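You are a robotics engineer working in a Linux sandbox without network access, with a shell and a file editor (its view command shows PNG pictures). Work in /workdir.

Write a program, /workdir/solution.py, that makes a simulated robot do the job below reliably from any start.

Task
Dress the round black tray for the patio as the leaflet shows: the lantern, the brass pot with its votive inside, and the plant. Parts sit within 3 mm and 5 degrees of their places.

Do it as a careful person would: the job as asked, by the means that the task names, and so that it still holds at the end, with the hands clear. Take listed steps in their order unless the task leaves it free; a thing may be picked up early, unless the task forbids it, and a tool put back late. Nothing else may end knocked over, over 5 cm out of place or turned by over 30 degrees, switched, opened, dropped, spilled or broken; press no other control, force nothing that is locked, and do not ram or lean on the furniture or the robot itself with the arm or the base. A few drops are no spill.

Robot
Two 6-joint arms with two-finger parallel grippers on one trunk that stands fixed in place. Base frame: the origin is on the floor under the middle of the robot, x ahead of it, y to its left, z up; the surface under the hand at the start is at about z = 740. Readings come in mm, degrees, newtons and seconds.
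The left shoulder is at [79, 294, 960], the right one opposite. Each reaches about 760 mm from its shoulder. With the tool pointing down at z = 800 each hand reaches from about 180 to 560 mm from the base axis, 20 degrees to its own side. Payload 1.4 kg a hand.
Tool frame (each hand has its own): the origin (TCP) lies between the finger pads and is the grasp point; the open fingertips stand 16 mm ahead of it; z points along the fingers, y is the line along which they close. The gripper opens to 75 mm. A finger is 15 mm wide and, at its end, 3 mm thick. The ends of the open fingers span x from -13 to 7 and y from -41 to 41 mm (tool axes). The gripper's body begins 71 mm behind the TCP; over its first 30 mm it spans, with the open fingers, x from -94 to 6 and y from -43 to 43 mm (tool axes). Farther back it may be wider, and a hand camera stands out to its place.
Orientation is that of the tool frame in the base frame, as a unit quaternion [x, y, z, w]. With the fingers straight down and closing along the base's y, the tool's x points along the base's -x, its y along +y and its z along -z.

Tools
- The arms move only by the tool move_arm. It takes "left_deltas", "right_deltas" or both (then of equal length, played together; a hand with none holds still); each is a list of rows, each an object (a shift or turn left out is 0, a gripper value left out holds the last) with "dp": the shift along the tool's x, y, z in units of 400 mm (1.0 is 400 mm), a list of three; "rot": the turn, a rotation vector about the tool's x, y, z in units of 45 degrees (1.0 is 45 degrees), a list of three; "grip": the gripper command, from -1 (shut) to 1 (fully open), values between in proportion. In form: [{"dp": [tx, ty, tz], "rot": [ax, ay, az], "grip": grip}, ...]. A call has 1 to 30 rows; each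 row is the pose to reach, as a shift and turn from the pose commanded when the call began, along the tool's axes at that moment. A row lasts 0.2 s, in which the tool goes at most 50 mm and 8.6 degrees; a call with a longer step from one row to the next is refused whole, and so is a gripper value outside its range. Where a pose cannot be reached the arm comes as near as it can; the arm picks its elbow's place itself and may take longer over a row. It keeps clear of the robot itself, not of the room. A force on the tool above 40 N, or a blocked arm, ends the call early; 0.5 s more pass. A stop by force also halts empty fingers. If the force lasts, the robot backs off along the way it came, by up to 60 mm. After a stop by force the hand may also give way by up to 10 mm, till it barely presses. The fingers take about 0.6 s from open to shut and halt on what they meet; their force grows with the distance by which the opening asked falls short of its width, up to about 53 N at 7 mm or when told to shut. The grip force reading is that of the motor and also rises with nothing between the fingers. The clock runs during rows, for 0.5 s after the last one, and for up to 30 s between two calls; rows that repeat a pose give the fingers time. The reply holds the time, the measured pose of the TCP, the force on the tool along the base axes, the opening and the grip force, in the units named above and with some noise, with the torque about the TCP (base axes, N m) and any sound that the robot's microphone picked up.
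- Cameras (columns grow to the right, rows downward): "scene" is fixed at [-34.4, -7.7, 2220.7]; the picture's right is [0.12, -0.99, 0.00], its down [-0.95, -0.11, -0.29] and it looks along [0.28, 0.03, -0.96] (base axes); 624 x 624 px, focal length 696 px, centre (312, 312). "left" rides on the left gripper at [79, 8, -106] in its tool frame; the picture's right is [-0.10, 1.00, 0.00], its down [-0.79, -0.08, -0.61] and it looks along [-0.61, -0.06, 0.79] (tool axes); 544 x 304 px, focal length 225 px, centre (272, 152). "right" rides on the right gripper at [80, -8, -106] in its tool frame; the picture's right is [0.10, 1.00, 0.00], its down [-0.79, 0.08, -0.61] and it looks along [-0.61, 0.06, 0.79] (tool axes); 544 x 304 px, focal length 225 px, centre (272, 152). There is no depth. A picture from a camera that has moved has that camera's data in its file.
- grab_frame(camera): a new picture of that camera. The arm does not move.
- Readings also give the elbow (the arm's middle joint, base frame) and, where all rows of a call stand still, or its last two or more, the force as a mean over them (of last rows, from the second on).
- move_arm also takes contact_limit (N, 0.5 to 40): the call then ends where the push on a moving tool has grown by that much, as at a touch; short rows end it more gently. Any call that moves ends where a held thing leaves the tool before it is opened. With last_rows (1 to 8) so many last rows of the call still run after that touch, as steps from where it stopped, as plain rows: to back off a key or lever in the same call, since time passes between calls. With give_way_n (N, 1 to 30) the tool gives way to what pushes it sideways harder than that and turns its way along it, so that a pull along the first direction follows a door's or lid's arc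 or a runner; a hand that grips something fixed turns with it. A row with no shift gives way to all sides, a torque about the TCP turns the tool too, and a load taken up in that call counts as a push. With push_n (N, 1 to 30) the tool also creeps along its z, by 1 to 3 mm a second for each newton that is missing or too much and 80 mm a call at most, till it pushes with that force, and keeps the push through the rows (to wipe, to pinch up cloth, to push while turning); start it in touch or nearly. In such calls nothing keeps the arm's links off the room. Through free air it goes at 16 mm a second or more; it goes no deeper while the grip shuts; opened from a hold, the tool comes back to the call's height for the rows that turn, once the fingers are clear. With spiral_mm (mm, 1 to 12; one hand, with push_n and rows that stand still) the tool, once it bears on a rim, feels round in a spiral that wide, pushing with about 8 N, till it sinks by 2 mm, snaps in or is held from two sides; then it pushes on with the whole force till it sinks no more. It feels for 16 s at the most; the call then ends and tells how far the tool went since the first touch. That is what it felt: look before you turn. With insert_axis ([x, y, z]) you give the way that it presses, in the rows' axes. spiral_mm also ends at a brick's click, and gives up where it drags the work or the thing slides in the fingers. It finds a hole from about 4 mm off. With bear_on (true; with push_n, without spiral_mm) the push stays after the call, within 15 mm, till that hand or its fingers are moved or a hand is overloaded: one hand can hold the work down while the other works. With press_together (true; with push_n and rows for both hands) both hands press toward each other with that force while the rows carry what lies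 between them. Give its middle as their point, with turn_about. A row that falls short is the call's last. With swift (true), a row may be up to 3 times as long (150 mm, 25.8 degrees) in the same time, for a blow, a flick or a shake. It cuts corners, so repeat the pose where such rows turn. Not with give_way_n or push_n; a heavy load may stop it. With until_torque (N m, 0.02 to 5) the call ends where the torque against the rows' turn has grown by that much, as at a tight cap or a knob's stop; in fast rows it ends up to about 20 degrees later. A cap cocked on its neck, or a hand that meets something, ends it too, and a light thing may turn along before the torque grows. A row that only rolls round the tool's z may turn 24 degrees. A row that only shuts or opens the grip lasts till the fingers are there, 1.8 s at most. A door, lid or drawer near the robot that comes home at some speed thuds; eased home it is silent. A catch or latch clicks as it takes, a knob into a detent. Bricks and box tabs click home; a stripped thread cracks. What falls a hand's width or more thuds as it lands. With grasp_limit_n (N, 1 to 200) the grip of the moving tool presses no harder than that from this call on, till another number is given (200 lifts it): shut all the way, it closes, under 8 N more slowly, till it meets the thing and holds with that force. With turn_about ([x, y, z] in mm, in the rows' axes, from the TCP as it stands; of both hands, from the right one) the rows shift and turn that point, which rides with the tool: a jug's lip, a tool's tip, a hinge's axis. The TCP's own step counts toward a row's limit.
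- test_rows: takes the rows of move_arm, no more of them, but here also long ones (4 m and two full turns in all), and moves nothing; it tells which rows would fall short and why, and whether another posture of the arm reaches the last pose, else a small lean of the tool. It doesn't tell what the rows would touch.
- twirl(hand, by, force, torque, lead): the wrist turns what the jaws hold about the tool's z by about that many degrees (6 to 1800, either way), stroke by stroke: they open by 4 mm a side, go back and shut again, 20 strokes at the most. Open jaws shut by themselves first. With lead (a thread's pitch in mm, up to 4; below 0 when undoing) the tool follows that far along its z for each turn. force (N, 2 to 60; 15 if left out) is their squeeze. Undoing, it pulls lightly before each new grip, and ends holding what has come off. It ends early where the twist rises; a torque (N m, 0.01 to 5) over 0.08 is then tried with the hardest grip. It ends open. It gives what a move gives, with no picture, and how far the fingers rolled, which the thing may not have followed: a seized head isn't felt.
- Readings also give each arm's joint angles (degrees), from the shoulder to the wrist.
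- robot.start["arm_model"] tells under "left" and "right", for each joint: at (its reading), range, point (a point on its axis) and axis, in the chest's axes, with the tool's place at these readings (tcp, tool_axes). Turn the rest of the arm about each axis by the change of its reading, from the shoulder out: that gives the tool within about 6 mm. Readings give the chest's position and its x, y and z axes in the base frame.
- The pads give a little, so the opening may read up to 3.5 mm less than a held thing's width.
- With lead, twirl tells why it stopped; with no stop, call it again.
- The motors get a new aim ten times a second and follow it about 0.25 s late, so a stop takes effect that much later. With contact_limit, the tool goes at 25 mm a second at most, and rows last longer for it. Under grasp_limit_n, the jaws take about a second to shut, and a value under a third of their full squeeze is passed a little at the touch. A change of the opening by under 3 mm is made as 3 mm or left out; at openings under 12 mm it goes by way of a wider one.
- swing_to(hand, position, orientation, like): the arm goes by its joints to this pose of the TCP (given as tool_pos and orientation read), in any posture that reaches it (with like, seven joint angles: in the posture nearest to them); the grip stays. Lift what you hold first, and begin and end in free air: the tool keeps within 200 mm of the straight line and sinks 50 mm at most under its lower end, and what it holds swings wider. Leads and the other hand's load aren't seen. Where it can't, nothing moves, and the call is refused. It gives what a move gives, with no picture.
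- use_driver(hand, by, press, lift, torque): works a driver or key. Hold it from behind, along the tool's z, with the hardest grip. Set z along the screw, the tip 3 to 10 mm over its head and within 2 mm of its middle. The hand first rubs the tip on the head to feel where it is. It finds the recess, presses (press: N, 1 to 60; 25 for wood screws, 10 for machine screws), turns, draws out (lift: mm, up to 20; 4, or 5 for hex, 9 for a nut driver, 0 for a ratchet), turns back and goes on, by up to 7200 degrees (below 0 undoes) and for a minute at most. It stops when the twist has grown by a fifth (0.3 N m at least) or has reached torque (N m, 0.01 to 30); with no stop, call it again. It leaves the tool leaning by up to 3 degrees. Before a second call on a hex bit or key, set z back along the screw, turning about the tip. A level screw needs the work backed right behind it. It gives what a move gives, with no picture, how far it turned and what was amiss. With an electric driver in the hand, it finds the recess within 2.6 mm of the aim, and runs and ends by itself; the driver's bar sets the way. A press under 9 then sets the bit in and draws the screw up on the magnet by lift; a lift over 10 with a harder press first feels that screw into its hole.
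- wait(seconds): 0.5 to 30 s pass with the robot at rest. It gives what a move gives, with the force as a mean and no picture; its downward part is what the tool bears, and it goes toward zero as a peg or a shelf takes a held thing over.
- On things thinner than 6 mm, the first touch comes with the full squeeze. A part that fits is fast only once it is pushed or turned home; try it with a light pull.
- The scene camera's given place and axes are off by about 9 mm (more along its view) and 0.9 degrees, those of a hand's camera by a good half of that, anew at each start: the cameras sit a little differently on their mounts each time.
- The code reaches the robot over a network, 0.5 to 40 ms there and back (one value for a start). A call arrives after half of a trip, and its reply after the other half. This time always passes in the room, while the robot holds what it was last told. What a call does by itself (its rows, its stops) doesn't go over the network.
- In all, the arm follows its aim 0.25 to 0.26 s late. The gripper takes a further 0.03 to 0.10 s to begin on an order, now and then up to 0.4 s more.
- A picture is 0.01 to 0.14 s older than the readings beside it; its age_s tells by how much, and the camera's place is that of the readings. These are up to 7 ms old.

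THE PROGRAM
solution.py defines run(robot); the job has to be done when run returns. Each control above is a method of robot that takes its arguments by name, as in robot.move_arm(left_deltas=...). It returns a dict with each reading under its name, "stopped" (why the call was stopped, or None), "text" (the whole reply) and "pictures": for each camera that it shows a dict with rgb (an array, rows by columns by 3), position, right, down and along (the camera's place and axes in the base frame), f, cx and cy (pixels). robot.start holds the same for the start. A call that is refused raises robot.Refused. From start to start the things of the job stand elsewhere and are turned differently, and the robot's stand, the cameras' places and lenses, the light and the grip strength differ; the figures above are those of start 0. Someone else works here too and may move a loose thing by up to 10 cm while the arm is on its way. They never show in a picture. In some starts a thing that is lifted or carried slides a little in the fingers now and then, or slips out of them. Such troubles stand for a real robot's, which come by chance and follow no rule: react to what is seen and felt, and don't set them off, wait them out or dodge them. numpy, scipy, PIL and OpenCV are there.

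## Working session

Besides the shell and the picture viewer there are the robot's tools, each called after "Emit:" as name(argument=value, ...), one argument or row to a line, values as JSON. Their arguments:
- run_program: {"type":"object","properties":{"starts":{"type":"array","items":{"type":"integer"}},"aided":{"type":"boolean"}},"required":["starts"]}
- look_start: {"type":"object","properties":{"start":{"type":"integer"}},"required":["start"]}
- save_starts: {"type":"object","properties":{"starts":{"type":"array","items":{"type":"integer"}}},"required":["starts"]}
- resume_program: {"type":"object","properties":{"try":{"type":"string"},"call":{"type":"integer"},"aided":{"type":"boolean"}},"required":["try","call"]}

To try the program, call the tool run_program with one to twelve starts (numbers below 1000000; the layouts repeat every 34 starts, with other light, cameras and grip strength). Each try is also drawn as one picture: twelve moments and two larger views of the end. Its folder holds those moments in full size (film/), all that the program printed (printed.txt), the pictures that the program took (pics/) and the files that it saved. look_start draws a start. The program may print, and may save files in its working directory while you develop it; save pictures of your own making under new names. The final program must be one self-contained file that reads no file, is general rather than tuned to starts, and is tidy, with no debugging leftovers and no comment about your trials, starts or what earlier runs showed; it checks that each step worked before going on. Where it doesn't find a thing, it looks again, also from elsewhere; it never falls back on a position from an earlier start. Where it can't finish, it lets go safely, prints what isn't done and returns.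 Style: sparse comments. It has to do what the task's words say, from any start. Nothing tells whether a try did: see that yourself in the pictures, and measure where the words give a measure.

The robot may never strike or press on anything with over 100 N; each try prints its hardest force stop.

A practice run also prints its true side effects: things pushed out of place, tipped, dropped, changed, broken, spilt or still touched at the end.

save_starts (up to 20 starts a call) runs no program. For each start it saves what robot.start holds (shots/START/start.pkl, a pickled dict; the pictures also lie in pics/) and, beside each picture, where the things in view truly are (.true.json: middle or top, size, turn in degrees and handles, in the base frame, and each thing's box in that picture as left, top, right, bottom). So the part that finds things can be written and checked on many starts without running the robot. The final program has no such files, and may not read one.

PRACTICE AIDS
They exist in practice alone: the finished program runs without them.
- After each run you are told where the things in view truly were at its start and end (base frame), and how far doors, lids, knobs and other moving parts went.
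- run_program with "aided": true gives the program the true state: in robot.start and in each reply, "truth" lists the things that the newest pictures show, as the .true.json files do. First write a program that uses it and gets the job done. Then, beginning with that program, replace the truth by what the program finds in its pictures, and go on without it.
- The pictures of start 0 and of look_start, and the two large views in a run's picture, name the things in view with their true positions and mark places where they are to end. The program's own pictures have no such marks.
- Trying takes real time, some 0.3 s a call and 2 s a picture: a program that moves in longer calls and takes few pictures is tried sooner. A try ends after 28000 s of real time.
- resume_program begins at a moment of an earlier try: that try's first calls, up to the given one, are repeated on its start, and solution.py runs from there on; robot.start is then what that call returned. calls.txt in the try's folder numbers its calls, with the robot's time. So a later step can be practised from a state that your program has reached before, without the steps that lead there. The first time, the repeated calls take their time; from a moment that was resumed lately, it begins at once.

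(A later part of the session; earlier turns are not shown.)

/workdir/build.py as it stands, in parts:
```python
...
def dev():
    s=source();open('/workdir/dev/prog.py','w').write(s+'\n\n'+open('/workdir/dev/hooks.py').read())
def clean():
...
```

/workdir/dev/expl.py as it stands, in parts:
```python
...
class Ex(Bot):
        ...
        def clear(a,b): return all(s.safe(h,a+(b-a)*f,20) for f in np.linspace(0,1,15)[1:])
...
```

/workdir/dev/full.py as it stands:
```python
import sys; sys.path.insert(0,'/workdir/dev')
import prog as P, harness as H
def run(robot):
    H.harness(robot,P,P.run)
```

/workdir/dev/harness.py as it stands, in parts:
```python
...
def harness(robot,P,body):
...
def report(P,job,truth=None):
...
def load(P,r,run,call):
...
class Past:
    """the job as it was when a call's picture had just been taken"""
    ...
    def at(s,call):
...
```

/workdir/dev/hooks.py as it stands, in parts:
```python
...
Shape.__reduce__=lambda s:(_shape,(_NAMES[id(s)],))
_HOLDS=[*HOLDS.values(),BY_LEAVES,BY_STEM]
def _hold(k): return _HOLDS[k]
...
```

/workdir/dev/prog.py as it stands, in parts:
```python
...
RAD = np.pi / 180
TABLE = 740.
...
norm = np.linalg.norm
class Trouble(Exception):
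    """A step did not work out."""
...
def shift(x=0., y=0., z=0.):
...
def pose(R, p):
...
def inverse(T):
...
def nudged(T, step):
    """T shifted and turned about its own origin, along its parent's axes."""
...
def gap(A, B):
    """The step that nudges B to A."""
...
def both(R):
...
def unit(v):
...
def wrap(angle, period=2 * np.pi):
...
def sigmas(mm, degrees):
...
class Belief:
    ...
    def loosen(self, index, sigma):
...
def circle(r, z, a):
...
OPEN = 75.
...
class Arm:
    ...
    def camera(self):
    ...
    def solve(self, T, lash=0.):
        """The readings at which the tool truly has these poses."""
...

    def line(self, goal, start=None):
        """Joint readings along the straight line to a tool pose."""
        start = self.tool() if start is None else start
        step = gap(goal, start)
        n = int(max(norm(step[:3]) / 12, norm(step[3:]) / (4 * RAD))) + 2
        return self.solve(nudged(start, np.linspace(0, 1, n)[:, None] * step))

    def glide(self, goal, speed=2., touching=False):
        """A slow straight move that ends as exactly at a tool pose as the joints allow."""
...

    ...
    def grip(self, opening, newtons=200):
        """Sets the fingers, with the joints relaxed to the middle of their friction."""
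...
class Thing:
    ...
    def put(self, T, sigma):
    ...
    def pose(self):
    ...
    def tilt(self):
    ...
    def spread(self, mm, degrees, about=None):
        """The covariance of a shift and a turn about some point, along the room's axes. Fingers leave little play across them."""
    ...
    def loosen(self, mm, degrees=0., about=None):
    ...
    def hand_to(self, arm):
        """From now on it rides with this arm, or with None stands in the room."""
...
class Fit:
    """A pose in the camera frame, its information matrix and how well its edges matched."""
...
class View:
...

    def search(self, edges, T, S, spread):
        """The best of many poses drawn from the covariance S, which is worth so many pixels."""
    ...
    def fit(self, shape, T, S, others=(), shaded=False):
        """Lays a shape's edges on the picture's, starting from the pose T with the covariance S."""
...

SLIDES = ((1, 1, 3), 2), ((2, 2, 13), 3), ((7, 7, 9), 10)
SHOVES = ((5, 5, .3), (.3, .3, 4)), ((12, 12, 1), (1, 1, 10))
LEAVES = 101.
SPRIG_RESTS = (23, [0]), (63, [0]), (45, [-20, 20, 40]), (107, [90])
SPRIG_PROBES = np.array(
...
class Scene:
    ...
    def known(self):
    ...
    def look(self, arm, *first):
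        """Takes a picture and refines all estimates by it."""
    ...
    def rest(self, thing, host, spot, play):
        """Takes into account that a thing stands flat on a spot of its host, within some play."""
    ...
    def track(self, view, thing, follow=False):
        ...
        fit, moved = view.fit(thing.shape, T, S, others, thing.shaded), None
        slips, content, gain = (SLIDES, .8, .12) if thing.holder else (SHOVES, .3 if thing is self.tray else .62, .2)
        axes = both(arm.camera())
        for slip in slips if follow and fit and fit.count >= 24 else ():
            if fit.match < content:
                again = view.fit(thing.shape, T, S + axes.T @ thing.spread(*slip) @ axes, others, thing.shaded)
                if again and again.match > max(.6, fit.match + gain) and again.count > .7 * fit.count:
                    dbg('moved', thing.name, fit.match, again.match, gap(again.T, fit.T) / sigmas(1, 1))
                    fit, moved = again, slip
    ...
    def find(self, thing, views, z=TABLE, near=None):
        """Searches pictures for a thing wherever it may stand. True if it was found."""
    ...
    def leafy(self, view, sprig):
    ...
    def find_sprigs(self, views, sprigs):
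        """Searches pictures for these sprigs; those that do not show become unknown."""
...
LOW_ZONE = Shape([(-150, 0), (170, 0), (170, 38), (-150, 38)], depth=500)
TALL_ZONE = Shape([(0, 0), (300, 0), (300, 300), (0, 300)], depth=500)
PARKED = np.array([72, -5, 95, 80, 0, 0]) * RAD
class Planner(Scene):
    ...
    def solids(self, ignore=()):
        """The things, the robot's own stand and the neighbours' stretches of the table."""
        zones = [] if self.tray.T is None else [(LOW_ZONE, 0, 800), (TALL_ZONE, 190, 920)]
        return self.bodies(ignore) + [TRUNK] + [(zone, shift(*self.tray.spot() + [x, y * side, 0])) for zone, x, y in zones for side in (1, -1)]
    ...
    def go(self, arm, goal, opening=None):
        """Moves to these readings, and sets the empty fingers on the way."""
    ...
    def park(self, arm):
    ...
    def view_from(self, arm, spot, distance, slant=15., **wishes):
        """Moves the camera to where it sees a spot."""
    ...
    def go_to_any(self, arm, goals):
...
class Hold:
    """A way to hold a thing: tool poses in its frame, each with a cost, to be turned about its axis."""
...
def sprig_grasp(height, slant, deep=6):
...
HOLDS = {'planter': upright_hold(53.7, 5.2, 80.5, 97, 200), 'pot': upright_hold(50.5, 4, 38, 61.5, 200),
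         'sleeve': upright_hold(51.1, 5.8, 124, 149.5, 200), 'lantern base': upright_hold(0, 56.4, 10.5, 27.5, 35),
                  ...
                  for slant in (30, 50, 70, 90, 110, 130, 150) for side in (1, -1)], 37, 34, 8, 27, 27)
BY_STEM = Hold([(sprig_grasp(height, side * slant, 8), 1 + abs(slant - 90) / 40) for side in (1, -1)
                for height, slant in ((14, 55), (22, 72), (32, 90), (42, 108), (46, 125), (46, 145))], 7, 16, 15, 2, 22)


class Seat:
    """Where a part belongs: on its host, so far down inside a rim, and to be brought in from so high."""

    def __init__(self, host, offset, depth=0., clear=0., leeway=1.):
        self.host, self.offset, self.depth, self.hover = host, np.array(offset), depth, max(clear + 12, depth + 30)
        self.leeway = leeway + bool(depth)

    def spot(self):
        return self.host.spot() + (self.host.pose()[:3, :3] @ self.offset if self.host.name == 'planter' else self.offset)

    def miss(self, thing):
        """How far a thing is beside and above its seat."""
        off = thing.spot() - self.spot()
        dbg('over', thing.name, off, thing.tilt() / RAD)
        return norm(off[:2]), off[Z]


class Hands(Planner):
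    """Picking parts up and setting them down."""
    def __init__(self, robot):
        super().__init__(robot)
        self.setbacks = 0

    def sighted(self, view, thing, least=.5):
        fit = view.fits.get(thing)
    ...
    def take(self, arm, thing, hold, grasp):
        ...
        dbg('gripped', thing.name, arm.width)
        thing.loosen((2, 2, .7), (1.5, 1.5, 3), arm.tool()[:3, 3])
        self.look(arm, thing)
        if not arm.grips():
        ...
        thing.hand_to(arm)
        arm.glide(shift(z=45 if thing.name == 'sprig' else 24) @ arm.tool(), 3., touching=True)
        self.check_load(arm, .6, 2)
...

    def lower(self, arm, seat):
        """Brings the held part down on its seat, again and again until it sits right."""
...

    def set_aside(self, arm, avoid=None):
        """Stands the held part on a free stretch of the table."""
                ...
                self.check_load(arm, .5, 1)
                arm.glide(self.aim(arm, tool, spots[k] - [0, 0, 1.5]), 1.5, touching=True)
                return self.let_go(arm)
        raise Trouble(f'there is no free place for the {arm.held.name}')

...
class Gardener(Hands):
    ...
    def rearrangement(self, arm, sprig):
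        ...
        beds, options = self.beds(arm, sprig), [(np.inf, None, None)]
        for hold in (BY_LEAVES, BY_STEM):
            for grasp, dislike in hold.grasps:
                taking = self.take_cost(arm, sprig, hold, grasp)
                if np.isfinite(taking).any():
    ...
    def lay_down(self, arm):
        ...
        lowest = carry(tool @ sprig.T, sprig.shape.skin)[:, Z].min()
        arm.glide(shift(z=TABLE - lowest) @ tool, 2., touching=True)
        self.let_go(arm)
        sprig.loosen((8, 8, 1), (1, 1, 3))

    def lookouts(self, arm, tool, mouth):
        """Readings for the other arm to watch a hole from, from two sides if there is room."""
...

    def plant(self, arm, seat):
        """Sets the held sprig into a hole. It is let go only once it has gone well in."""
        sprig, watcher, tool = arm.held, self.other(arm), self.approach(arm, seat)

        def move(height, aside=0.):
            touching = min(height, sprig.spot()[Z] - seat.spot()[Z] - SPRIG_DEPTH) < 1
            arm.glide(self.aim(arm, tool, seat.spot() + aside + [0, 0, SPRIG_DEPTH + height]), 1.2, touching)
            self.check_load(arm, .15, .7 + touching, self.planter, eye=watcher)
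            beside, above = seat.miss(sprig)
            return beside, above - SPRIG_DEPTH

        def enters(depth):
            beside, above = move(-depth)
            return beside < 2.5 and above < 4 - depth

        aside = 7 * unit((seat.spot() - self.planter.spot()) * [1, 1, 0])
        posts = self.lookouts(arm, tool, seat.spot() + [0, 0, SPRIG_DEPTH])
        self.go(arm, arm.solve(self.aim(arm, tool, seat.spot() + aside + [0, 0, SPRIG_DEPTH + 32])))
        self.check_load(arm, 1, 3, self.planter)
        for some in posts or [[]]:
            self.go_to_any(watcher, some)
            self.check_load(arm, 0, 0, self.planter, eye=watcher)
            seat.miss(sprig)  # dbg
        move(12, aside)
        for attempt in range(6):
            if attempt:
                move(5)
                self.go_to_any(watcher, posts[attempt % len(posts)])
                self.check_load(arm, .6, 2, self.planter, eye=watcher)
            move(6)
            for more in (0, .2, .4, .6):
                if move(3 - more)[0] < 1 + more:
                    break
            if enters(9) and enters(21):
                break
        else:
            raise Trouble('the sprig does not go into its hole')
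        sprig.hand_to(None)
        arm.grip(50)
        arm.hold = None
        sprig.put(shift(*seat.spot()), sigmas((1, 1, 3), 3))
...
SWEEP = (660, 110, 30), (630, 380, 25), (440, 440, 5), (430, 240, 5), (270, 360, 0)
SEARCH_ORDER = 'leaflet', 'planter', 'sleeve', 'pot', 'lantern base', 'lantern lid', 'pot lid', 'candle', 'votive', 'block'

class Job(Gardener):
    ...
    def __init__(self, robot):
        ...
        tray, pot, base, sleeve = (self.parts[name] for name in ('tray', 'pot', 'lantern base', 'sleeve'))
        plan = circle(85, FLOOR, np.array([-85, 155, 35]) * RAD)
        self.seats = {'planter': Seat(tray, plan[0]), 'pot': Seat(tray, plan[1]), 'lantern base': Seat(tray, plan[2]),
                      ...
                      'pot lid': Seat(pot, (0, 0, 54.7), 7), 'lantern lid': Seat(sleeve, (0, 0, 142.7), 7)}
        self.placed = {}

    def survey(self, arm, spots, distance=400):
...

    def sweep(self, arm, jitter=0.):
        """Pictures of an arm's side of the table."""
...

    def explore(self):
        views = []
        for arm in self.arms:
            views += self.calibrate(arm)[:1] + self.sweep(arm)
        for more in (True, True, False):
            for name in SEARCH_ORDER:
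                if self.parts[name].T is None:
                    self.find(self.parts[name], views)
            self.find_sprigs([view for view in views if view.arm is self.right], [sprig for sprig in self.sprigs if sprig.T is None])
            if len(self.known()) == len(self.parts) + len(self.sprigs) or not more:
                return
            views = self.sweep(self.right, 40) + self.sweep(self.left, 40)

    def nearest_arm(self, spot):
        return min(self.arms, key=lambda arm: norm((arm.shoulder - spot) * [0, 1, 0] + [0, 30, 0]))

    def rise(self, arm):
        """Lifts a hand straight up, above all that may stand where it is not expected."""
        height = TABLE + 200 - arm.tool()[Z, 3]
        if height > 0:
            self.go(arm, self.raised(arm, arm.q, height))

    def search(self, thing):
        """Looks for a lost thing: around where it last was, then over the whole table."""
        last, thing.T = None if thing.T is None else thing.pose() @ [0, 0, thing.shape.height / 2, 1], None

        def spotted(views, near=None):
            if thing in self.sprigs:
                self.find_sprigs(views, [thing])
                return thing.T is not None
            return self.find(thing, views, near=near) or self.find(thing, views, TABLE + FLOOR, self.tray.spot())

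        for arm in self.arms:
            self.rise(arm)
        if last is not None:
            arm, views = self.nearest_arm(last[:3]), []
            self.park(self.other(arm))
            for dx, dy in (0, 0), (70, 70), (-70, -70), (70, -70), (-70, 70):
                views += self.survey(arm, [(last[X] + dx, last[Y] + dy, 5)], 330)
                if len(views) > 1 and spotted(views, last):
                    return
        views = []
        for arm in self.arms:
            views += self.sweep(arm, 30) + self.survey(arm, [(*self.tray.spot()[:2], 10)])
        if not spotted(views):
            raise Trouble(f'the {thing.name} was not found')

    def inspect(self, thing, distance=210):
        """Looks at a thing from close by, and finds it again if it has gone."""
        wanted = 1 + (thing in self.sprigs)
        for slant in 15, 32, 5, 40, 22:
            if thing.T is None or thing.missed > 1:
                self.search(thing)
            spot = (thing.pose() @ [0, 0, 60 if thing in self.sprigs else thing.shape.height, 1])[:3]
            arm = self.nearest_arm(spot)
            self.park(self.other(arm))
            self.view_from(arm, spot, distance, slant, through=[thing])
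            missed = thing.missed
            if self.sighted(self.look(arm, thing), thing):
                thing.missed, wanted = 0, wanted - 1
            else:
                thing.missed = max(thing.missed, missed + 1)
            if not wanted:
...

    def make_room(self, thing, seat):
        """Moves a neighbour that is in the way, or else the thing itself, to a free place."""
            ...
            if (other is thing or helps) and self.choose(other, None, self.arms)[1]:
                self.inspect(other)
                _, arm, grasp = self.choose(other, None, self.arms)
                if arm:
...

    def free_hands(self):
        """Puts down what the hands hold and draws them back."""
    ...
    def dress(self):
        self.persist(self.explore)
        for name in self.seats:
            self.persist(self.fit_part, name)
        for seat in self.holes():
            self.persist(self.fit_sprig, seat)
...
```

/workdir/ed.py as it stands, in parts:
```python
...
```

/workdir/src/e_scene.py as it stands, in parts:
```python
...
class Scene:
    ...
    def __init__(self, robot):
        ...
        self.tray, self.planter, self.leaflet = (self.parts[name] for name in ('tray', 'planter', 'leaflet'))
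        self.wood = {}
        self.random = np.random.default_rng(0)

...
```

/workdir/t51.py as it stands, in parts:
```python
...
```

```bash
cd /workdir && cat dev/fake.py t23.py; cat dev/exp_explore.py; python - <<'EOF'
import json
for t in json.load(open('/workdir/shots/3/pics/000_scene.true.json'))['things']:
    if 'sprig' in t['name'] or 'leaf' in t['name']: print(t)
EOF
```

```text
# kinematic stand-in for planning tests
import pickle,json,numpy as np
from prog import *
class Fake:
    class Refused(Exception): pass
    def __init__(s,i):
        s.start=pickle.load(open(f'/workdir/shots/{i}/start.pkl','rb'));s.calls=0;s.rows=0
        s.truth={(t['name'],tuple(t['centre'])):t for c in('scene','left','right') for t in json.load(open(f'/workdir/shots/{i}/pics/000_{c}.true.json'))['things']}.values()
def fake_job(i,cls=None):
    r=Fake(i);j=(cls or Job)(r)
    for a in j.arms:
        def play(path,opening=None,touching=False,hold=1,a=a):
            assert np.isfinite(path).all()
            a.q=path[-1];r.calls+=1+len(path)//29;r.rows+=len(path)
            if opening is not None: a.width=a.opening=opening
        def grip(o,n=200,a=a):
            near=min(j.known(),key=lambda t:np.linalg.norm((t.pose()@[0,0,t.shape.height,1])[:3]-a.tool()[:3,3])+100*(t.name not in HOLDS))
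            a.opening=o;a.width=o or j.cur.width;r.calls+=1
        a.play=play;a.grip=grip
    k=0
    for t in r.truth:
        n=[n for n in j.parts if t['name'].endswith(n)]
        c=np.array(t['centre'])
        if n and n[0]!='leaflet': j.parts[n[0]].put(shift(c[0],c[1],740)@spin(Z,t['yaw']*RAD*(n[0] in ('planter','block'))),sigmas(1,1))
        elif n: j.parts['leaflet'].put(shift(c[0],c[1],740)@spin(Z,(t['yaw']+90)*RAD)@shift(-96.5),sigmas(1,1))
        elif t['name']=='boxwood sprig':
            ax=circle(np.sin(t['tilt']*RAD),np.cos(t["tilt"]*RAD),(t["yaw"]-90)*RAD);j.sprigs[k].put(along(ax,c-69*ax),sigmas(1,1));k+=1
    if j.parts['leaflet'].T is None: j.parts['leaflet'].put(shift(*j.tray.spot()+[225,10,0]),sigmas(1,1))
    if j.parts['block'].T is None: j.parts['block'].put(shift(*j.tray.spot()+[60,-405,0]),sigmas(1,1))
    def look(arm,*a):
        class V: fits={t:Fit(None,None,100,1) for t in j.known()}
        r.calls+=1;return V
    j.look=look
    tk=j.take
    def take(arm,t,hold,g): j.cur=hold;tk(arm,t,hold,g)
    j.take=take
    for a in j.arms: a.q=PARKED*[a.side,1,1,1,1,1]
    return j
def why(j,arm,q,opening,ignore=()):
    if not np.isfinite(q).all(): return 'far'
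    if not within(q,2*RAD): return 'lim'+str(np.round(q/RAD))
    c,r,T=arm.balls(q,opening);o=[((c[:,2]-r).min()-TABLE,'table',(c[:,2]-r).argmin())]
    names={id(s):n for n,s in SHAPES.items()}
    for sh,th in j.solids([arm.held,*ignore]):
        d=sh.distance(carry(inverse(th),c))-r;o.append((d.min(),names.get(id(sh),'zone/slab'),d.argmin()))
    d=POST.distance(c[8:]-arm.shoulder+[0,0,70])-r[8:];o.append((d.min(),'post',d.argmin()+8))
    big=r>=15;d=norm(c[8:][big[8:],None]-c[None,:4],axis=-1)-r[8:][big[8:],None]-38;o.append((d.min(),'own',d.min(1).argmin()))
    return [(round(a,1),b,int(k)) for a,b,k in sorted(o)[:2]]
import sys,time;sys.path.insert(0,'/workdir/dev')
import build;build.dev()
from fake import *
DBG.level=0
for i in range(34):
    j=fake_job(i);o=''
    for n,s in j.seats.items():
        t=j.parts[n]
        if t.T is None: o+=f' {n}?';t.T=shift(*s.spot());continue
        c,arm,g=j.choose(t,s,j.arms)
        if c>3: o+=f' {n}:{c:.1f}{t.spot()[:2]}'
        t.T=shift(*s.spot())
    print(i,o,flush=True)
import sys; sys.path.insert(0,'/workdir/dev')
import prog as P, harness as H, numpy as np
from prog import *
def body(r):
    job=Job(r);job.persist(job.explore);H.report(P,job)
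    arm=job.right;job.park(job.left)
    L=job.parts['leaflet'].T
    if L is None: L=shift(*job.tray.spot()+[230,10,0])
    for spot,d,slant,bearing in ((L@[100,-200,20,1],300,50,-100),(L@[70,-230,20,1],260,35,-135),([760,-340,760],300,38,None),([620,-440,760],320,20,None),([540,-220,760],320,15,None),([330,-400,760],320,5,None)):
        try:
            job.view_from(arm,np.array(spot[:3],float),d,slant,row=80,lowest=900,bearing=bearing and bearing*RAD,through=job.known())
            v=job.look(arm);e=v.camera[:3,3]-spot[:3];P.dbg('VIEW',np.array(spot[:3]),norm(e),np.arccos(e[2]/norm(e))/RAD,np.arctan2(e[1],e[0])/RAD)
        except Trouble as t: P.dbg('TROUBLE',t)
def run(robot):
    H.harness(robot,P,body)
{'name': 'boxwood sprig', 'centre': [773.0, -304.0, 763.0], 'size': [45.0, 45.0, 138.0], 'yaw': 23.0, 'tilt': 90, 'foot_top_z': [732.0, 793.0], 'box': [266, 158, 285, 190]}
{'name': 'boxwood sprig', 'centre': [671.0, -107.0, 765.0], 'size': [45.0, 45.0, 138.0], 'yaw': 164.0, 'tilt': 89, 'foot_top_z': [736.0, 793.0], 'box': [286, 206, 299, 216]}
{'name': 'boxwood sprig', 'centre': [468.0, -412.0, 762.0], 'size': [45.0, 45.0, 138.0], 'yaw': -97.0, 'tilt': 90, 'foot_top_z': [740.0, 785.0], 'box': [396, 167, 431, 187]}
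{'name': 'boxwood sprig', 'centre': [326.0, -405.0, 762.0], 'size': [45.0, 45.0, 138.0], 'yaw': -15.0, 'tilt': 90, 'foot_top_z': [740.0, 785.0], 'box': [446, 169, 477, 198]}
{'name': 'sprig block', 'centre': [510.0, -310.0, 760.0], 'size': [110.0, 110.0, 40.0], 'yaw': -90.0, 'tilt': 0, 'foot_top_z': [740.0, 780.0], 'box': [392, 176, 405, 202]}
```

```bash
cd /workdir && python - <<'EOF'
from ed import sub
# slides
sub('e',"SLIDES = ((1, 1, 3), 2), ((2, 2, 13), 3), ((7, 7, 9), 10)\nSHOVES = ((5, 5, .3), (.3, .3, 4)), ((12, 12, 1), (1, 1, 10))",
 "SLIDES = (.8, (1, 1, 3), 2), (.8, (2, 2, 13), 3), (.5, (7, 7, 9), 10)\nSHOVES = (.62, (5, 5, .3), (.3, .3, 4)), (.62, (12, 12, 1), (1, 1, 10))")
sub('e','''        slips, content, gain = (SLIDES, .8, .12) if thing.holder else (SHOVES, .3 if thing is self.tray else .62, .2)
        axes = both(arm.camera())
        for slip in slips if follow and fit and fit.count >= 24 else ():
            if fit.match < content:
                again = view.fit(thing.shape, T, S + axes.T @ thing.spread(*slip) @ axes, others, thing.shaded)
                if again and again.match > max(.6, fit.match + gain) and again.count > .7 * fit.count:
''','''        axes = both(arm.camera())
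        for content, *slip in (SLIDES if thing.holder else SHOVES) if follow and fit and fit.count >= 24 else ():
            if fit.match < content / (1 + (thing is self.tray)):
                again = view.fit(thing.shape, T, S + axes.T @ thing.spread(*slip) @ axes, others, thing.shaded)
                if again and again.match > max(.6, fit.match + (1 - content) / 2 + 3 / fit.count) and again.count > .7 * fit.count:
''')
sub('e',"SPRIG_RESTS = (23, [0]), (63, [0]), (45, [-20, 20, 40]), (107, [90])","SPRIG_RESTS = (23, [0]), (63, [0]), (45, [-20, 20, 40]), (107, [90]), (130, [0, 30, 60])")
sub('c',"def glide(self, goal, speed=2., touching=False):","def glide(self, goal, speed=2.5, touching=False):")
sub('c','''    def line(self, goal, start=None):
        """Joint readings along the straight line to a tool pose."""
        start = self.tool() if start is None else start
        step = gap(goal, start)
        n = int(max(norm(step[:3]) / 12, norm(step[3:]) / (4 * RAD))) + 2
        return self.solve(nudged(start, np.linspace(0, 1, n)[:, None] * step))

''','')
# seats
sub('g','''    """Where a part belongs: on its host, so far down inside a rim, and to be brought in from so high."""

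    def __init__(self, host, offset, depth=0., clear=0., leeway=1.):
        self.host, self.offset, self.depth, self.hover = host, np.array(offset), depth, max(clear + 12, depth + 30)
        self.leeway = leeway + bool(depth)

    def spot(self):
        return self.host.spot() + (self.host.pose()[:3, :3] @ self.offset if self.host.name == 'planter' else self.offset)
''','''    """Where a part belongs: on its host, so far down inside a rim, and to be brought in from so high.

    root: the seat on the tray that it stands over.
    """

    def __init__(self, host, offset, depth=0., clear=0., root=None, leeway=1.):
        self.host, self.offset, self.depth, self.hover = host, np.array(offset), depth, max(clear + 14, depth + 32)
        self.root, self.leeway = root or self, leeway + bool(depth)

    def spot(self):
        return self.host.spot() + (self.host.pose()[:3, :3] @ self.offset if self.host.name == 'planter' else self.offset)

    def target(self):
        """The spot to aim at: within its play, toward where the plan has it."""
        off = (self.root.spot() - self.spot()) * [1, 1, 0]
        return self.spot() + off / max(1, 2 * norm(off))
''')
a=open('src/g_hands.py').read()
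i,j=a.index('    def lower(self'),a.index('    def set_aside(')
a=a[:i]+'''    def second_opinion(self, arm, seat):
        """Has the other hand look at the held part from the side."""
        watcher = self.other(arm)
        try:
            self.view_from(watcher, arm.held.spot() + [0, 0, 5], 190 + arm.held.shape.height / 2, 55, row=80, through=[arm.held])
        except Trouble:
            return
        self.check_load(arm, 1.5, 2, seat.host, eye=watcher)
        seat.miss(arm.held)  # dbg
        self.park(watcher)

    def lower(self, arm, seat):
        """Brings the held part down on its seat, again and again until it sits right."""
        thing, tool = arm.held, self.approach(arm, seat)

        def move(height):
            above = thing.spot()[Z] - seat.spot()[Z]
            touching = min(height, above) < seat.depth + 1.5
            if touching and height > max(above, seat.depth):
                arm.glide(shift(z=height + 3 - above) @ arm.tool(), touching=True)
            arm.glide(self.aim(arm, tool, seat.target() + [0, 0, height]), touching=height < seat.depth + 1.5)
            for other in self.stack(seat) if touching else ():
                other.loosen((.8, .8, 0))
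            self.check_load(arm, .2, .5, seat.host)
            seat.miss(thing)  # dbg
            off = thing.spot() - seat.target()
            return norm(off[:2]), off[Z]

        self.go(arm, arm.solve(shift(z=seat.hover) @ tool))
        self.check_load(arm, .3, .7, seat.host)
        for attempt in range(6):
            if seat.depth and attempt in (1, 3):
                move(seat.hover)
                self.second_opinion(arm, seat)
            if attempt == 0 or seat.depth:
                move(seat.depth + 16)
            for more in (0, .3, .6, .9) if seat.depth else (1.5, 3):
                if move(seat.depth + 6)[0] < 1 + more:
                    break
            if seat.depth > 12 and move(seat.depth - 6)[1] > seat.depth - 2.5:
                continue
            beside, above = move(-1.5)
            if above > 1.5 and beside < seat.leeway:
                beside, above = move(-3)
            if beside < seat.leeway + .12 * attempt and above < 3 and thing.tilt() < 3 * RAD:
                return
        raise Trouble(f'the {thing.name} does not go into its place')

    def let_go(self, arm):
        """Opens the fingers and draws them clear."""
        thing, hold = arm.held, arm.hold
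        if thing:
            thing.hand_to(None)
        arm.grip(min(hold.width + 13, OPEN) if thing else hold.opening)
        if thing:
            thing.loosen(1.5, 1.5)
        arm.hold = None
        arm.glide(self.backed(arm.tool(), hold.depth + 12), 4.)

'''+a[j:]
a=a.replace('''                arm.glide(self.aim(arm, tool, spots[k] - [0, 0, 1.5]), 1.5, touching=True)
                return self.let_go(arm)
''','''                arm.glide(self.aim(arm, tool, spots[k] - [0, 0, 2]), touching=True)
                thing = arm.held
                self.let_go(arm)
                self.rest(thing, self.tray, seat.spot, 100.)
                return self.look(arm, thing)
''')
a=a.replace('''        self.setbacks = 0

''','''        self.setbacks, self.placed = 0, {}

    def stack(self, seat):
        """The parts that have been placed over the same spot of the tray, from the bottom up."""
        return [thing for thing, its in self.placed.items() if its.root is seat.root]

''')
open('src/g_hands.py','w').write(a)

a=open('src/h_sprigs.py').read()
i=a.index('    def plant(self')
a=a[:i]+'''    def plant(self, arm, seat):
        """Sets the held sprig into a hole. It is let go only once it has gone well in."""
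        sprig, watcher, tool = arm.held, self.other(arm), self.approach(arm, seat)

        def move(height, aside=0.):
            above = sprig.spot()[Z] - seat.spot()[Z] - SPRIG_DEPTH
            touching = min(height, above) < 2
            if touching and height > max(above, 0):
                arm.glide(shift(z=height + 2 - above) @ arm.tool(), touching=True)
            arm.glide(self.aim(arm, tool, seat.spot() + aside + [0, 0, SPRIG_DEPTH + height]), touching=height < 2)
            if touching:
                self.planter.loosen((.2, .2, 0), (0, 0, .2))
            self.check_load(arm, .15, .7 + touching, self.planter, eye=watcher)
            beside, above = seat.miss(sprig)
            return beside, above - SPRIG_DEPTH

        def enters(depth):
            beside, above = move(-depth)
            return beside < 2.5 and above < 4 - depth

        def take_bearings(mm, degrees):
            self.check_load(arm, mm, degrees, self.planter)
            seen = 0
            for some in posts:
                try:
                    self.go_to_any(watcher, some)
                except Trouble:
                    continue
                self.check_load(arm, 0, 0, self.planter, eye=watcher)
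                seat.miss(sprig)  # dbg
                seen += 1
            if not seen:
                raise Trouble('the hole cannot be watched')
            posts.reverse()

        aside = 7 * unit((seat.spot() - self.planter.spot()) * [1, 1, 0])
        posts = self.lookouts(arm, tool, seat.spot() + [0, 0, SPRIG_DEPTH])
        self.go(arm, arm.solve(self.aim(arm, tool, seat.spot() + aside + [0, 0, SPRIG_DEPTH + 32])))
        take_bearings(1, 3)
        move(16, aside)
        for attempt in range(6):
            if attempt > 1:
                move(24)
                take_bearings(1.5, 4)
            move(10)
            for more in (0, .2, .4, .6):
                if move(6)[0] < 1 + more:
                    break
            if enters(9) and enters(21):
                break
        else:
            raise Trouble('the sprig does not go into its hole')
        sprig.hand_to(None)
        arm.grip(50)
        arm.hold = None
        sprig.put(shift(*seat.spot()), sigmas((1, 1, 3), 3))
        arm.glide(arm.tool() @ shift(z=-45), 4.)
        view = self.look(watcher, self.planter, sprig)
        self.park(watcher)
        return view
'''
a=a.replace('''        sprig.loosen((8, 8, 1), (1, 1, 3))
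''','''        sprig.loosen((8, 8, 1), (1, 1, 3))
        self.look(arm, sprig)
''').replace("arm.glide(shift(z=TABLE - lowest) @ tool, 2., touching=True)","arm.glide(shift(z=TABLE - lowest) @ tool, touching=True)")
open('src/h_sprigs.py','w').write(a)

a=open('src/i_job.py').read()
a=a.replace("SEARCH_ORDER =","SPRIG_SWEEP = (340, -380, 38), (200, -490, 20), (120, -270, 15), (-20, -400, 5), (-90, -520, 0)\nSEARCH_ORDER =")
i,j=a.index("        plan = circle(85"),a.index('    def sweep(')
a=a[:i]+'''        right, front, back = (Seat(tray, spot) for spot in circle(85, FLOOR, np.array([-85, 155, 35]) * RAD))
        self.seats = {'planter': right, 'pot': front, 'lantern base': back,
                      'votive': Seat(pot, (0, 0, 5), 7.5, 57, front), 'candle': Seat(base, (0, 0, 7), 20.5, 0, back),
                      'sleeve': Seat(base, (0, 0, 7), 8.5, 90, back),
                      'pot lid': Seat(pot, (0, 0, 54.7), 7, 0, front), 'lantern lid': Seat(sleeve, (0, 0, 142.7), 7, 0, back)}

    def survey(self, arm, spots, distance=400, lowest=None, bearing=None):
        """Pictures of spots of the table, leaving out those that the camera cannot get to."""
        views = []
        for x, y, slant in spots:
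            try:
                self.view_from(arm, np.array([x, y, TABLE]), distance, slant, row=78, bearing=bearing,
                               lowest=lowest or (940 if x < 500 else 990), through=self.known())
                views.append(self.look(arm))
            except Trouble as trouble:
                dbg('skipped view', x, y, trouble)
        return views

'''+a[j:]
i,j=a.index("    def explore("),a.index('    def nearest_arm(')
a=a[:i]+'''    def explore(self):
        views = []
        for arm in self.arms:
            views += self.calibrate(arm)[:1] + self.sweep(arm)
        for more in (True, True, False):
            for name in SEARCH_ORDER:
                if self.parts[name].T is None:
                    self.find(self.parts[name], views)
            if all(part.T is not None for part in self.parts.values()) or not more:
                break
            views = self.sweep(self.right, 40) + self.sweep(self.left, 40)
        if self.leaflet.T is None:
            raise Trouble('the leaflet was not found')
        self.spot_sprigs()

    def loose_sprigs(self):
        return [sprig for sprig in self.sprigs if sprig not in self.placed]

    def spot_sprigs(self):
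        """Finds the loose sprigs anew, also behind the leaflet and, after setbacks, on the tray."""
        arm, jitter = self.right, 12 * min(self.setbacks, 4)
        for either in self.arms:
            self.rise(either)
        self.park(self.left)
        views = []
        for spot, slant, distance, bearing in ((100, -200), 50, 300, -100), ((70, -230), 35, 260, -135):
            x, y = (self.leaflet.T @ [*spot, 0, 1])[:2] + self.random.normal(size=2) * jitter / 2
            views += self.survey(arm, [(x, y, slant)], distance + 20, 900, bearing * RAD)
        spots = np.array(SPRIG_SWEEP + ((0, -60, 15), (-60, -200, 10)) * (self.setbacks > 1), float)
        spots[:, :2] += self.tray.spot()[:2] + self.random.normal(size=(len(spots), 2)) * jitter
        self.find_sprigs(views + self.survey(arm, spots, 335, 920), self.loose_sprigs())

'''+a[j:]
i,j=a.index("    def search("),a.index('    def make_room(')
a=a[:i]+'''    def search(self, thing):
        """Looks for a lost part: around where it last was, then over the whole table."""
        last, thing.T = None if thing.T is None else thing.spot(), None

        def spotted(views, near=None):
            return self.find(thing, views, near=near) or self.find(thing, views, TABLE + FLOOR, self.tray.spot())

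        for arm in self.arms:
            self.rise(arm)
        if last is not None:
            arm, views = self.nearest_arm(last), []
            self.park(self.other(arm))
            for dx, dy in (0, 0), (70, 70), (-70, -70), (70, -70), (-70, 70):
                views += self.survey(arm, [(last[X] + dx, last[Y] + dy, 5)], 330, 940)
                if len(views) > 1 and spotted(views, last):
                    return
        views = []
        for arm in self.arms:
            views += self.sweep(arm, 30) + self.survey(arm, [(*self.tray.spot()[:2], 10)])
        if not spotted(views):
            raise Trouble(f'the {thing.name} was not found')

    def inspect(self, thing, distance=210):
        """Looks at a thing from close by, and finds a part again if it has gone."""
        is_sprig = thing in self.sprigs
        wanted = 1 + is_sprig
        for slant in 15, 32, 5, 40, 22:
            if thing.T is None or thing.missed > 1:
                if is_sprig:
                    break
                self.search(thing)
            spot = (thing.pose() @ [0, 0, 60 if is_sprig else thing.shape.height, 1])[:3]
            arm = self.nearest_arm(spot)
            self.park(self.other(arm))
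            self.view_from(arm, spot, distance, slant, through=[thing, *self.sprigs, *self.placed])
            missed = thing.missed
            if self.sighted(self.look(arm, thing), thing):
                thing.missed, wanted = 0, wanted - 1
            else:
                thing.missed = max(thing.missed, missed + 1)
            if not wanted:
                return
        raise Trouble(f'the {thing.name} cannot be made out')

    def put_aside(self, thing, avoid):
        self.inspect(thing)
        _, arm, grasp = self.choose(thing, None, self.arms)
        if not arm:
            raise Trouble(f'the {thing.name} is out of reach')
        self.take(arm, thing, HOLDS[thing.name], grasp)
        self.set_aside(arm, avoid)

'''+a[j:]
i,j=a.index("                self.inspect(other)\n"),a.index('    def free_hands(')
a=a[:i]+'''                return self.put_aside(other, thing)
        raise Trouble(f'the {thing.name} is out of reach')

    def sits(self, arm, thing, seat):
        """Whether a part that has been let go shows in its place."""
        self.rest(thing, seat.host, seat.spot, 1. if seat.depth else 100.)
        views = [self.look(arm, seat.host, thing)]
        for slant in (0, 20):
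            self.view_from(arm, thing.spot() + [0, 0, thing.shape.height], 300 - 50 * bool(seat.depth), slant, row=85, through=self.known())
            views.append(self.look(arm, seat.host, thing))
            if self.sighted(views[-1], thing):
                break
        beside, above = seat.miss(thing)
        twist = wrap(np.arctan2(thing.T[Y, X], thing.T[X, X]), np.pi / 2) if thing is self.planter else 0
        return (any(self.sighted(view, thing) for view in views) and beside < seat.leeway + .6 + .15 * self.setbacks
                and abs(above) < 2.5 and max(thing.tilt(), abs(twist)) < 2.5 * RAD)

    def fit_part(self, name):
        thing, seat = self.parts[name], self.seats[name]
        if seat.host.missed:
            self.inspect(seat.host, 210 + seat.host.shape.radius)
        self.inspect(thing)
        if not self.choose(thing, seat, self.arms)[1]:
            self.make_room(thing, seat)
            self.inspect(thing)
        _, arm, grasp = self.choose(thing, seat, self.arms)
        if not arm:
            raise Trouble(f'the {name} is out of reach')
        self.take(arm, thing, HOLDS[name], grasp)
        self.lower(arm, seat)
        self.let_go(arm)
        if not self.sits(arm, thing, seat):
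            raise Trouble(f'the {name} is not in its place')
        self.placed[thing] = seat
        dbg('placed', name, [(other.name, round(norm((other.spot() - seat.root.spot())[:2]), 1)) for other in self.stack(seat)])

    def strayed(self, seat):
        """How far the parts over a spot of the tray are from it at the most."""
        return max((norm((thing.spot() - seat.root.spot())[:2]) for thing in self.stack(seat)), default=0.)

    def unstack(self, seat):
        """Takes the parts over a spot of the tray apart, down to the lowest."""
        lowest, *others = self.stack(seat)
        for thing in others[::-1]:
            self.persist(self.put_aside, thing, lowest)
            del self.placed[thing]
        del self.placed[lowest]

    def fit_sprig(self, seat):
        arm = self.right
        if any(sprig.T is None or sprig.missed for sprig in self.loose_sprigs()):
            self.spot_sprigs()
        loose = [sprig for sprig in self.loose_sprigs() if sprig.T is not None]
        if not loose:
            raise Trouble('no more sprigs were found')
        cost, sprig = min(((self.choose(sprig, seat, [arm])[0], sprig) for sprig in loose), key=lambda option: option[0])
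        if cost > 7 + self.setbacks:
            better, other = min(((self.rearrangement(arm, sprig)[0], sprig) for sprig in loose), key=lambda option: option[0])
            if np.isfinite(better):
                sprig = other
                self.inspect(sprig)
                _, hold, grasp = self.rearrangement(arm, sprig)
                dbg('rearrange', better, hold is BY_STEM)
                if hold:
                    self.take(arm, sprig, hold, grasp)
                    self.lay_down(arm)
        self.inspect(sprig)
        grasp = self.choose(sprig, seat, [arm])[2]
        if grasp is None:
            raise Trouble('no sprig is within reach')
        self.take(arm, sprig, HOLDS['sprig'], grasp)
        if not self.leafy(self.plant(arm, seat), sprig):
            self.inspect(sprig)
        if seat.miss(sprig)[0] > 4 or sprig.tilt() > 10 * RAD:
            raise Trouble('a sprig is not in its hole')
        sprig.put(shift(*seat.spot()), sigmas(1, 2))
        self.placed[sprig] = seat
        dbg('placed sprig')

'''+a[j:]
a=a.replace('''        for name in self.seats:
            self.persist(self.fit_part, name)
        for seat''','''        redone = 0
        while to_do := [name for name in self.seats if self.parts[name] not in self.placed]:
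            seat = self.seats[to_do[0]]
            self.persist(self.fit_part, to_do[0])
            if redone < 3 and self.strayed(seat) > 2.5 + .2 * redone:
                dbg('UNSTACK', to_do[0], self.strayed(seat))
                self.unstack(seat)
                redone += 1
        for sprig in self.sprigs:
            sprig.missed = 1
        for seat''')
open('src/i_job.py','w').write(a)
EOF
cat > dev/exp_explore.py <<'EOF'
import sys; sys.path.insert(0,'/workdir/dev')
import prog as P, harness as H, numpy as np
from prog import *
def body(r):
    job=Job(r);job.persist(job.explore);H.report(P,job)
    job.look(job.right)
def run(robot):
    H.harness(robot,P,body)
EOF
python build.py && cp dev/exp_explore.py solution.py && python -m pyflakes dev/final.py 2>/dev/null | head
```

```text
(no output)
```

```bash
cd /workdir && python - <<'EOF'
from ed import sub
sub('i',"through=[thing, *self.sprigs, *self.placed]","through=[thing, *self.sprigs]")
sub('i','''            self.persist(self.put_aside, thing, lowest)
            del self.placed[thing]
''','''            del self.placed[thing]
            self.persist(self.put_aside, thing, lowest)
''')
EOF
python build.py; cat t48.py
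```

```text
import sys,pickle,time;sys.path.insert(0,'/workdir/dev')
import build;build.dev()
from prog import *
import harness as H
DBG.level=0;DBG.draw=False
def load(run,n=6):
    p=H.Past(run);views=[];truth={}
    for c in sorted(p.snaps):
        for t in p.log[c][2].get('truth',[]): truth[t['name'],tuple(np.round(t['centre']))]=t
    for c in sorted(p.snaps)[-n:]:
        job,arm,first=p.at(c);job.leaflet=job.parts['leaflet']
        for s in job.sprigs: s.T=None
        views.append(job.look(arm))
    for v in views: v.arm=job.right
    return job,views,list(truth.values())
def check(job,truth):
    g=job.tray.spot()-[t for t in truth if t['name']=='round tray'][0]['centre'];g[2]=0;o=''
    for t in truth:
        if t['name']=='boxwood sprig':
            c=[((s.pose()@[0,0,69,1])[:3]-g-t['centre'],s) for s in job.sprigs if s.T is not None]
            e,s=min(c,key=lambda x:norm(x[0]));z=s.pose()[:3,2]
            dy=wrap(np.arctan2(z[1],z[0])-(t['yaw']-90)*RAD,np.pi)/RAD*(t['tilt']>20)
            o+=f" [{norm(e):.0f} {dy:.0f} {s.tilt()/RAD-t['tilt']:.0f}]"+(f"!{np.array(t['centre']).astype(int)}" if norm(e)>8 else '')
    return o
if __name__=='__main__':
  for run in sys.argv[1:]:
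    job,views,truth=load(run);t=time.time();job.find_sprigs(views,job.sprigs);print(run,round(time.time()-t,1),check(job,truth),flush=True)
```

```bash
cd /workdir && cat > t53.py <<'EOF'
# offline: reachability of detected sprigs once the rigid parts are placed
import sys,pickle,os;sys.path.insert(0,'/workdir/dev')
import build;build.dev()
from prog import *
import harness as H,t48
DBG.level=0;DBG.draw=False
def state(run):
    f=f'tmp/state_{run}.pkl'
    if not os.path.exists(f):
        if run.startswith('019'):
            job,views,truth=t48.load(run);job.find_sprigs(views,job.sprigs)
        else:
            p=H.Past(run);job=p.at(max(p.snaps))[0]
        pickle.dump(({n:t.T for n,t in job.parts.items()},[s.T for s in job.sprigs],[a.error for a in job.arms]),open(f,'wb'))
    parts,sprigs,errs=pickle.load(open(f,'rb'))
    class R: start=pickle.load(open('shots/0/start.pkl','rb'))
    job=Job(R)
    for n,T in parts.items(): job.parts[n].T=T
    for s,T in zip(job.sprigs,sprigs): s.T=T
    for a,e in zip(job.arms,errs): a.error=e;a.q=PARKED*[a.side,1,1,1,1,1]
    for n,s in job.seats.items(): job.parts[n].T=shift(*s.spot());job.placed[job.parts[n]]=s
    return job
if __name__=='__main__':
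  for run in sys.argv[1:]:
    job=state(run);arm=job.right;o=run[4:]
    left=[s for s in job.sprigs if s.T is not None]
    for seat in job.holes():
        if not left: break
        c=[(job.choose(s,seat,[arm])[0],s) for s in left];cost,s=min(c,key=lambda x:x[0]);how='d'
        if cost>7:
            r=[(job.rearrangement(arm,s),s) for s in left];(c2,hold,g),s2=min(r,key=lambda x:x[0][0])
            if np.isfinite(c2): cost,s,how=c2,s2,'S' if hold is BY_STEM else 'L'
        if not np.isfinite(cost):
            for s in left:
                L=inverse(job.leaflet.T)@s.T
                o+=f'\n   STUCK tip{s.T[:3,3].round()} axis{s.T[:3,2]} in leaflet tip{L[:3,3].round()} top{(L@[0,0,138,1])[:3].round()}'
            break
        o+=f' {how}{cost:.1f}';left.remove(s);s.T=shift(*seat.spot());job.placed[s]=seat
    print(o,flush=True)
EOF
time python t53.py 019_start{3,4,5,6,8,14,21,23,33}
```

```text
start3 S1.6 S2.6 S3.0 S3.4
start4 d2.0 d5.0 S1.6 S1.9
start5 d2.8 S1.2 L1.6 S2.2
start6 L0.8 L3.7
start8 d3.5 L0.7 L0.8
   STUCK tip[ 330. -454.  763.] axis[0.99 0.13 0.01] in leaflet tip[-278. -633.   24.] top[-141. -619.   25.]
start14 d6.0 L2.0 L6.1
   STUCK tip[784. -96. 762.] axis[-0.48 -0.88 -0.01] in leaflet tip[ 128. -160.   23.] top[  67. -284.   22.]
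start21 d3.2 S2.5 L3.8 S3.9
start23 S2.1 S3.6 S4.0
   STUCK tip[ 840. -332.  763.] axis[-0.68  0.73  0.  ] in leaflet tip[ 143. -434.   24.] top[  55. -328.   24.]
start33 d1.6 d3.1 L1.4 S2.9
real	0m52.420s
user	0m51.309s
sys	0m1.850s
```

```bash
cd /workdir
cat > t54.py <<'EOF'
import sys;sys.path.insert(0,'/workdir/dev')
from t53 import *
job=state('019_start23');arm=job.right
for t in job.known():
    if t is not job.tray: t.T=None
job.tray.T=shift(400,250,740);s=job.sprigs[0]
def best(hold): return min(job.take_cost(arm,s,hold,g).min() for g,_ in hold.grasps)
def skew(h,sk,op): 
    H=Hold([(sprig_grasp(h,side*sl,4)@spin(Z,k*RAD),0) for sl in (30,50,70,90,110,130) for side in(1,-1) for k in sk],37,34,8,27,27);H.opening=op;return H
holds={'L':BY_LEAVES,'S':BY_STEM,'a':skew(115,(0,),54),'b':skew(110,(-25,25),64),'c':skew(105,(-45,45),75)}
for r in (660,690,710,725,740):
    o=f'{r} '
    for h in range(0,181,15):
        ax=circle(1,0,h*RAD);s.T=along(ax,np.array([60+r,-300,763])-69*ax)
        o+=f'{h}:'+''.join(k for k,H in holds.items() if np.isfinite(best(H))).ljust(5)+' '
    print(o,flush=True)
EOF
time python t54.py; python - <<'EOF'
import json,numpy as np,collections
E=collections.defaultdict(list)
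for i in range(34):
    T={}
    for c in ['scene','left','right']:
        for t in json.load(open(f'/workdir/shots/{i}/pics/000_{c}.true.json'))['things']: T[(t['name'],tuple(t['centre']))]=t
    tray=[t for t in T.values() if t['name']=='round tray'][0]['centre']
    for t in T.values():
        if not any(k in t['name'] for k in('tray','lantern','candle','sleeve','pot','votive','planter','sprig')):
            E[t['name']].append((i,*(np.array(t['centre'])-tray)[:2],*t['size'],t['yaw'],t['foot_top_z'][1]))
for k,v in E.items():
    v=np.array(v);print(k,len(v),'dx',v[:,1].min(),v[:,1].max(),'dy',v[:,2].min(),v[:,2].max(),'size',v[0,3:6],'yaw',set(v[:,6]),'top',v[:,7].max())
EOF
```

```text
660 0:S     15:Sc    30:Sbc   45:Sbc   60:LSbc  75:Sb    90:S     105:Sbc   120:Labc  135:Labc  150:Labc  165:Labc  180:bc    
690 0:      15:S     30:S     45:S     60:S     75:S     90:S     105:S     120:abc   135:abc   150:Lab   165:Labc  180:bc    
710 0:      15:S     30:S     45:S     60:S     75:S     90:S     105:S     120:b     135:bc    150:abc   165:Labc  180:bc    
725 0:      15:      30:S     45:S     60:S     75:S     90:S     105:      120:      135:b     150:bc    165:abc   180:c     
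740 0:      15:      30:S     45:S     60:S     75:S     90:S     105:      120:      135:      150:b     165:      180:      
face panel 23 dx -113.0 -38.0 dy -682.0 -651.0 size [202.  56.   8.] yaw {np.float64(-90.0)} top 760.0
panel rest 22 dx -113.0 -38.0 dy -682.0 -651.0 size [144.  72.  12.] yaw {np.float64(-90.0)} top 752.0
day plate 1 dx 34.0 34.0 dy 613.0 613.0 size [120.  16.  36.] yaw {np.float64(-90.0)} top 776.0
time plate 2 dx -31.0 -19.0 dy 638.0 655.0 size [70. 16. 36.] yaw {np.float64(-90.0)} top 776.0
letterbox hatch 7 dx 36.0 102.0 dy -677.0 -651.0 size [214. 102.  26.] yaw {np.float64(-90.0)} top 766.0
real	0m11.574s
user	0m11.542s
sys	0m0.065s
```

```bash
cd /workdir && python - <<'EOF'
from ed import sub
sub('f','''        zones = [] if self.tray.T is None else [(LOW_ZONE, 0, 800), (TALL_ZONE, 190, 920)]''','''        zones = [] if self.tray.T is None else [(LOW_ZONE, 0, 800 + 4 * min(self.setbacks, 4)), (TALL_ZONE, 190, 920)]''')
sub('g',"        self.setbacks, self.placed = 0, {}\n","        self.placed = {}\n")
sub('e',"        self.wood = {}\n","        self.wood, self.setbacks = {}, 0\n")
sub('g','''BY_STEM = Hold([(sprig_grasp(height, side * slant, 8), 1 + abs(slant - 90) / 40) for side in (1, -1)
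                for height, slant in ((14, 55), (22, 72), (32, 90), (42, 108), (46, 125), (46, 145))], 7, 16, 15, 2, 22)
''','''BY_STEM = Hold([(sprig_grasp(height, side * slant, 8), 1 + abs(slant - 90) / 40) for side in (1, -1)
                for height, slant in ((10, 36), (14, 55), (22, 72), (32, 90), (42, 108), (46, 125), (46, 145))], 7, 16, 15, 2, 22)
ASKEW = Hold([(sprig_grasp(110, side * slant, 4) @ spin(Z, skew * RAD), 4 + abs(skew) / 10)
              for slant in (30, 50, 70, 90) for side in (1, -1) for skew in (-35, -18, 0, 18, 35)], 37, 34, 8, 24, 27)
''')
sub('h','''        for hold in (BY_LEAVES, BY_STEM):
            for grasp, dislike in hold.grasps:
''','''        for hold in (BY_LEAVES, BY_STEM, ASKEW):
            for grasp, dislike in hold.grasps if min(option[0] for option in options) > 6 * (hold is ASKEW) else ():
''')
sub('g','''        thing.loosen((2, 2, .7), (1.5, 1.5, 3), arm.tool()[:3, 3])
''','''        tool = arm.tool()
        skew = np.cross(tool[:3, 1], thing.T[:3, 2]) * (tool[:3, 1] @ thing.T[:3, 2]) * (hold is ASKEW)
        thing.nudge(lever(thing.spot() - tool[:3, 3]) @ np.r_[0, 0, 0, skew])
        thing.loosen((2, 2, .7), np.array([1.5, 1.5, 3]) + abs(skew) / RAD / 3, tool[:3, 3])
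''')
sub('g',"arm.glide(shift(z=45 if thing.name == 'sprig' else 24) @ arm.tool(), 3., touching=True)","arm.glide(shift(z=45 if thing in self.sprigs and thing.tilt() < 1 else 24) @ arm.tool(), 3., touching=True)")
sub('dev/hooks.py',"BY_LEAVES,BY_STEM]","BY_LEAVES,BY_STEM,ASKEW]")
EOF
cat > t55.py <<'EOF'
# offline: whole sprig stage with a kinematic stand-in
import sys,time;sys.path.insert(0,'/workdir/dev')
from t53 import *
def fake(job):
    job.calls=0
    for a in job.arms:
        def play(path,opening=None,touching=False,hold=1,a=a):
            assert np.isfinite(path).all()
            a.q=path[-1];job.calls+=1+len(path)//29
            if opening is not None: a.width=a.opening=opening
        def grip(o,n=200,a=a): a.opening=o;a.width=o or a.hold.width;job.calls+=1
        a.play=play;a.grip=grip
    def look(arm,*a):
        class V: fits={t:Fit(None,None,100,1) for t in job.known()}
        job.calls+=1;return V
    job.look=look;job.leafy=lambda *a:True
    def spot():
        for s in job.sprigs: s.missed=0
    job.spot_sprigs=spot
    return job
if __name__=='__main__':
  import prog
  for run in sys.argv[1:]:
    job=fake(state(run));o=[];t0=time.time()
    def dbg(*a,level=1):
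        if a[0] in('TROUBLE','TROUBLE in recovery'): o.append(f'<{a[1]}>')
        if a[0]=='rearrange': o.append(f'r{a[1]:.1f}')
        if a[0]=='placed sprig': o.append('OK')
    prog.dbg=dbg
    try:
        for seat in job.holes()[:sum(s.T is not None for s in job.sprigs)]: job.persist(job.fit_sprig,seat)
        for a in job.arms: job.park(a)
    except Trouble as t: o.append('FAILED')
    print(run[4:],round(time.time()-t0),job.calls,' '.join(o)[:400],flush=True)
EOF
python build.py; (python t55.py 019_start{3,4,5,6,8} > tmp/o1 & python t55.py 019_start{14,21,23,33} > tmp/o2; wait); cat tmp/o1 tmp/o2
```

```text
start3 23 296 r1.6 OK r2.6 OK r3.0 OK r3.4 <no free way for the right arm> <no free way for the right arm> <no free way for the right arm> r2.9 <no free way for the right arm> <no free way for the right arm> <no free way for the right arm> r2.7 OK
start4 8 221 OK OK r1.6 OK r1.9 OK
start5 36 235 OK r1.2 OK r1.6 OK r2.2 <no free way for the left arm> <no free way for the left arm> <no free way for the left arm> <no free way for the left arm> <no free way for the left arm> <no free way for the left arm> <no free way for the left arm> <no free way for the left arm> FAILED
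start6 6 134 r0.8 OK r3.7 OK
start8 12 224 OK r0.7 OK r0.8 OK <no sprig is within reach> <no sprig is within reach> r5.2 OK
start14 12 212 OK r2.0 OK r6.1 OK <no sprig is within reach> <no sprig is within reach> <no sprig is within reach> <no sprig is within reach> <no sprig is within reach> <no sprig is within reach> <no sprig is within reach> <no sprig is within reach> FAILED
start21 10 242 OK r2.5 OK r3.8 OK r3.9 OK
start23 13 227 r2.1 OK r3.6 OK r4.0 OK <no sprig is within reach> <no sprig is within reach> <no sprig is within reach> <no sprig is within reach> <no sprig is within reach> <no sprig is within reach> <no sprig is within reach> <no sprig is within reach> FAILED
start33 8 208 OK OK r1.4 OK r2.9 OK
```

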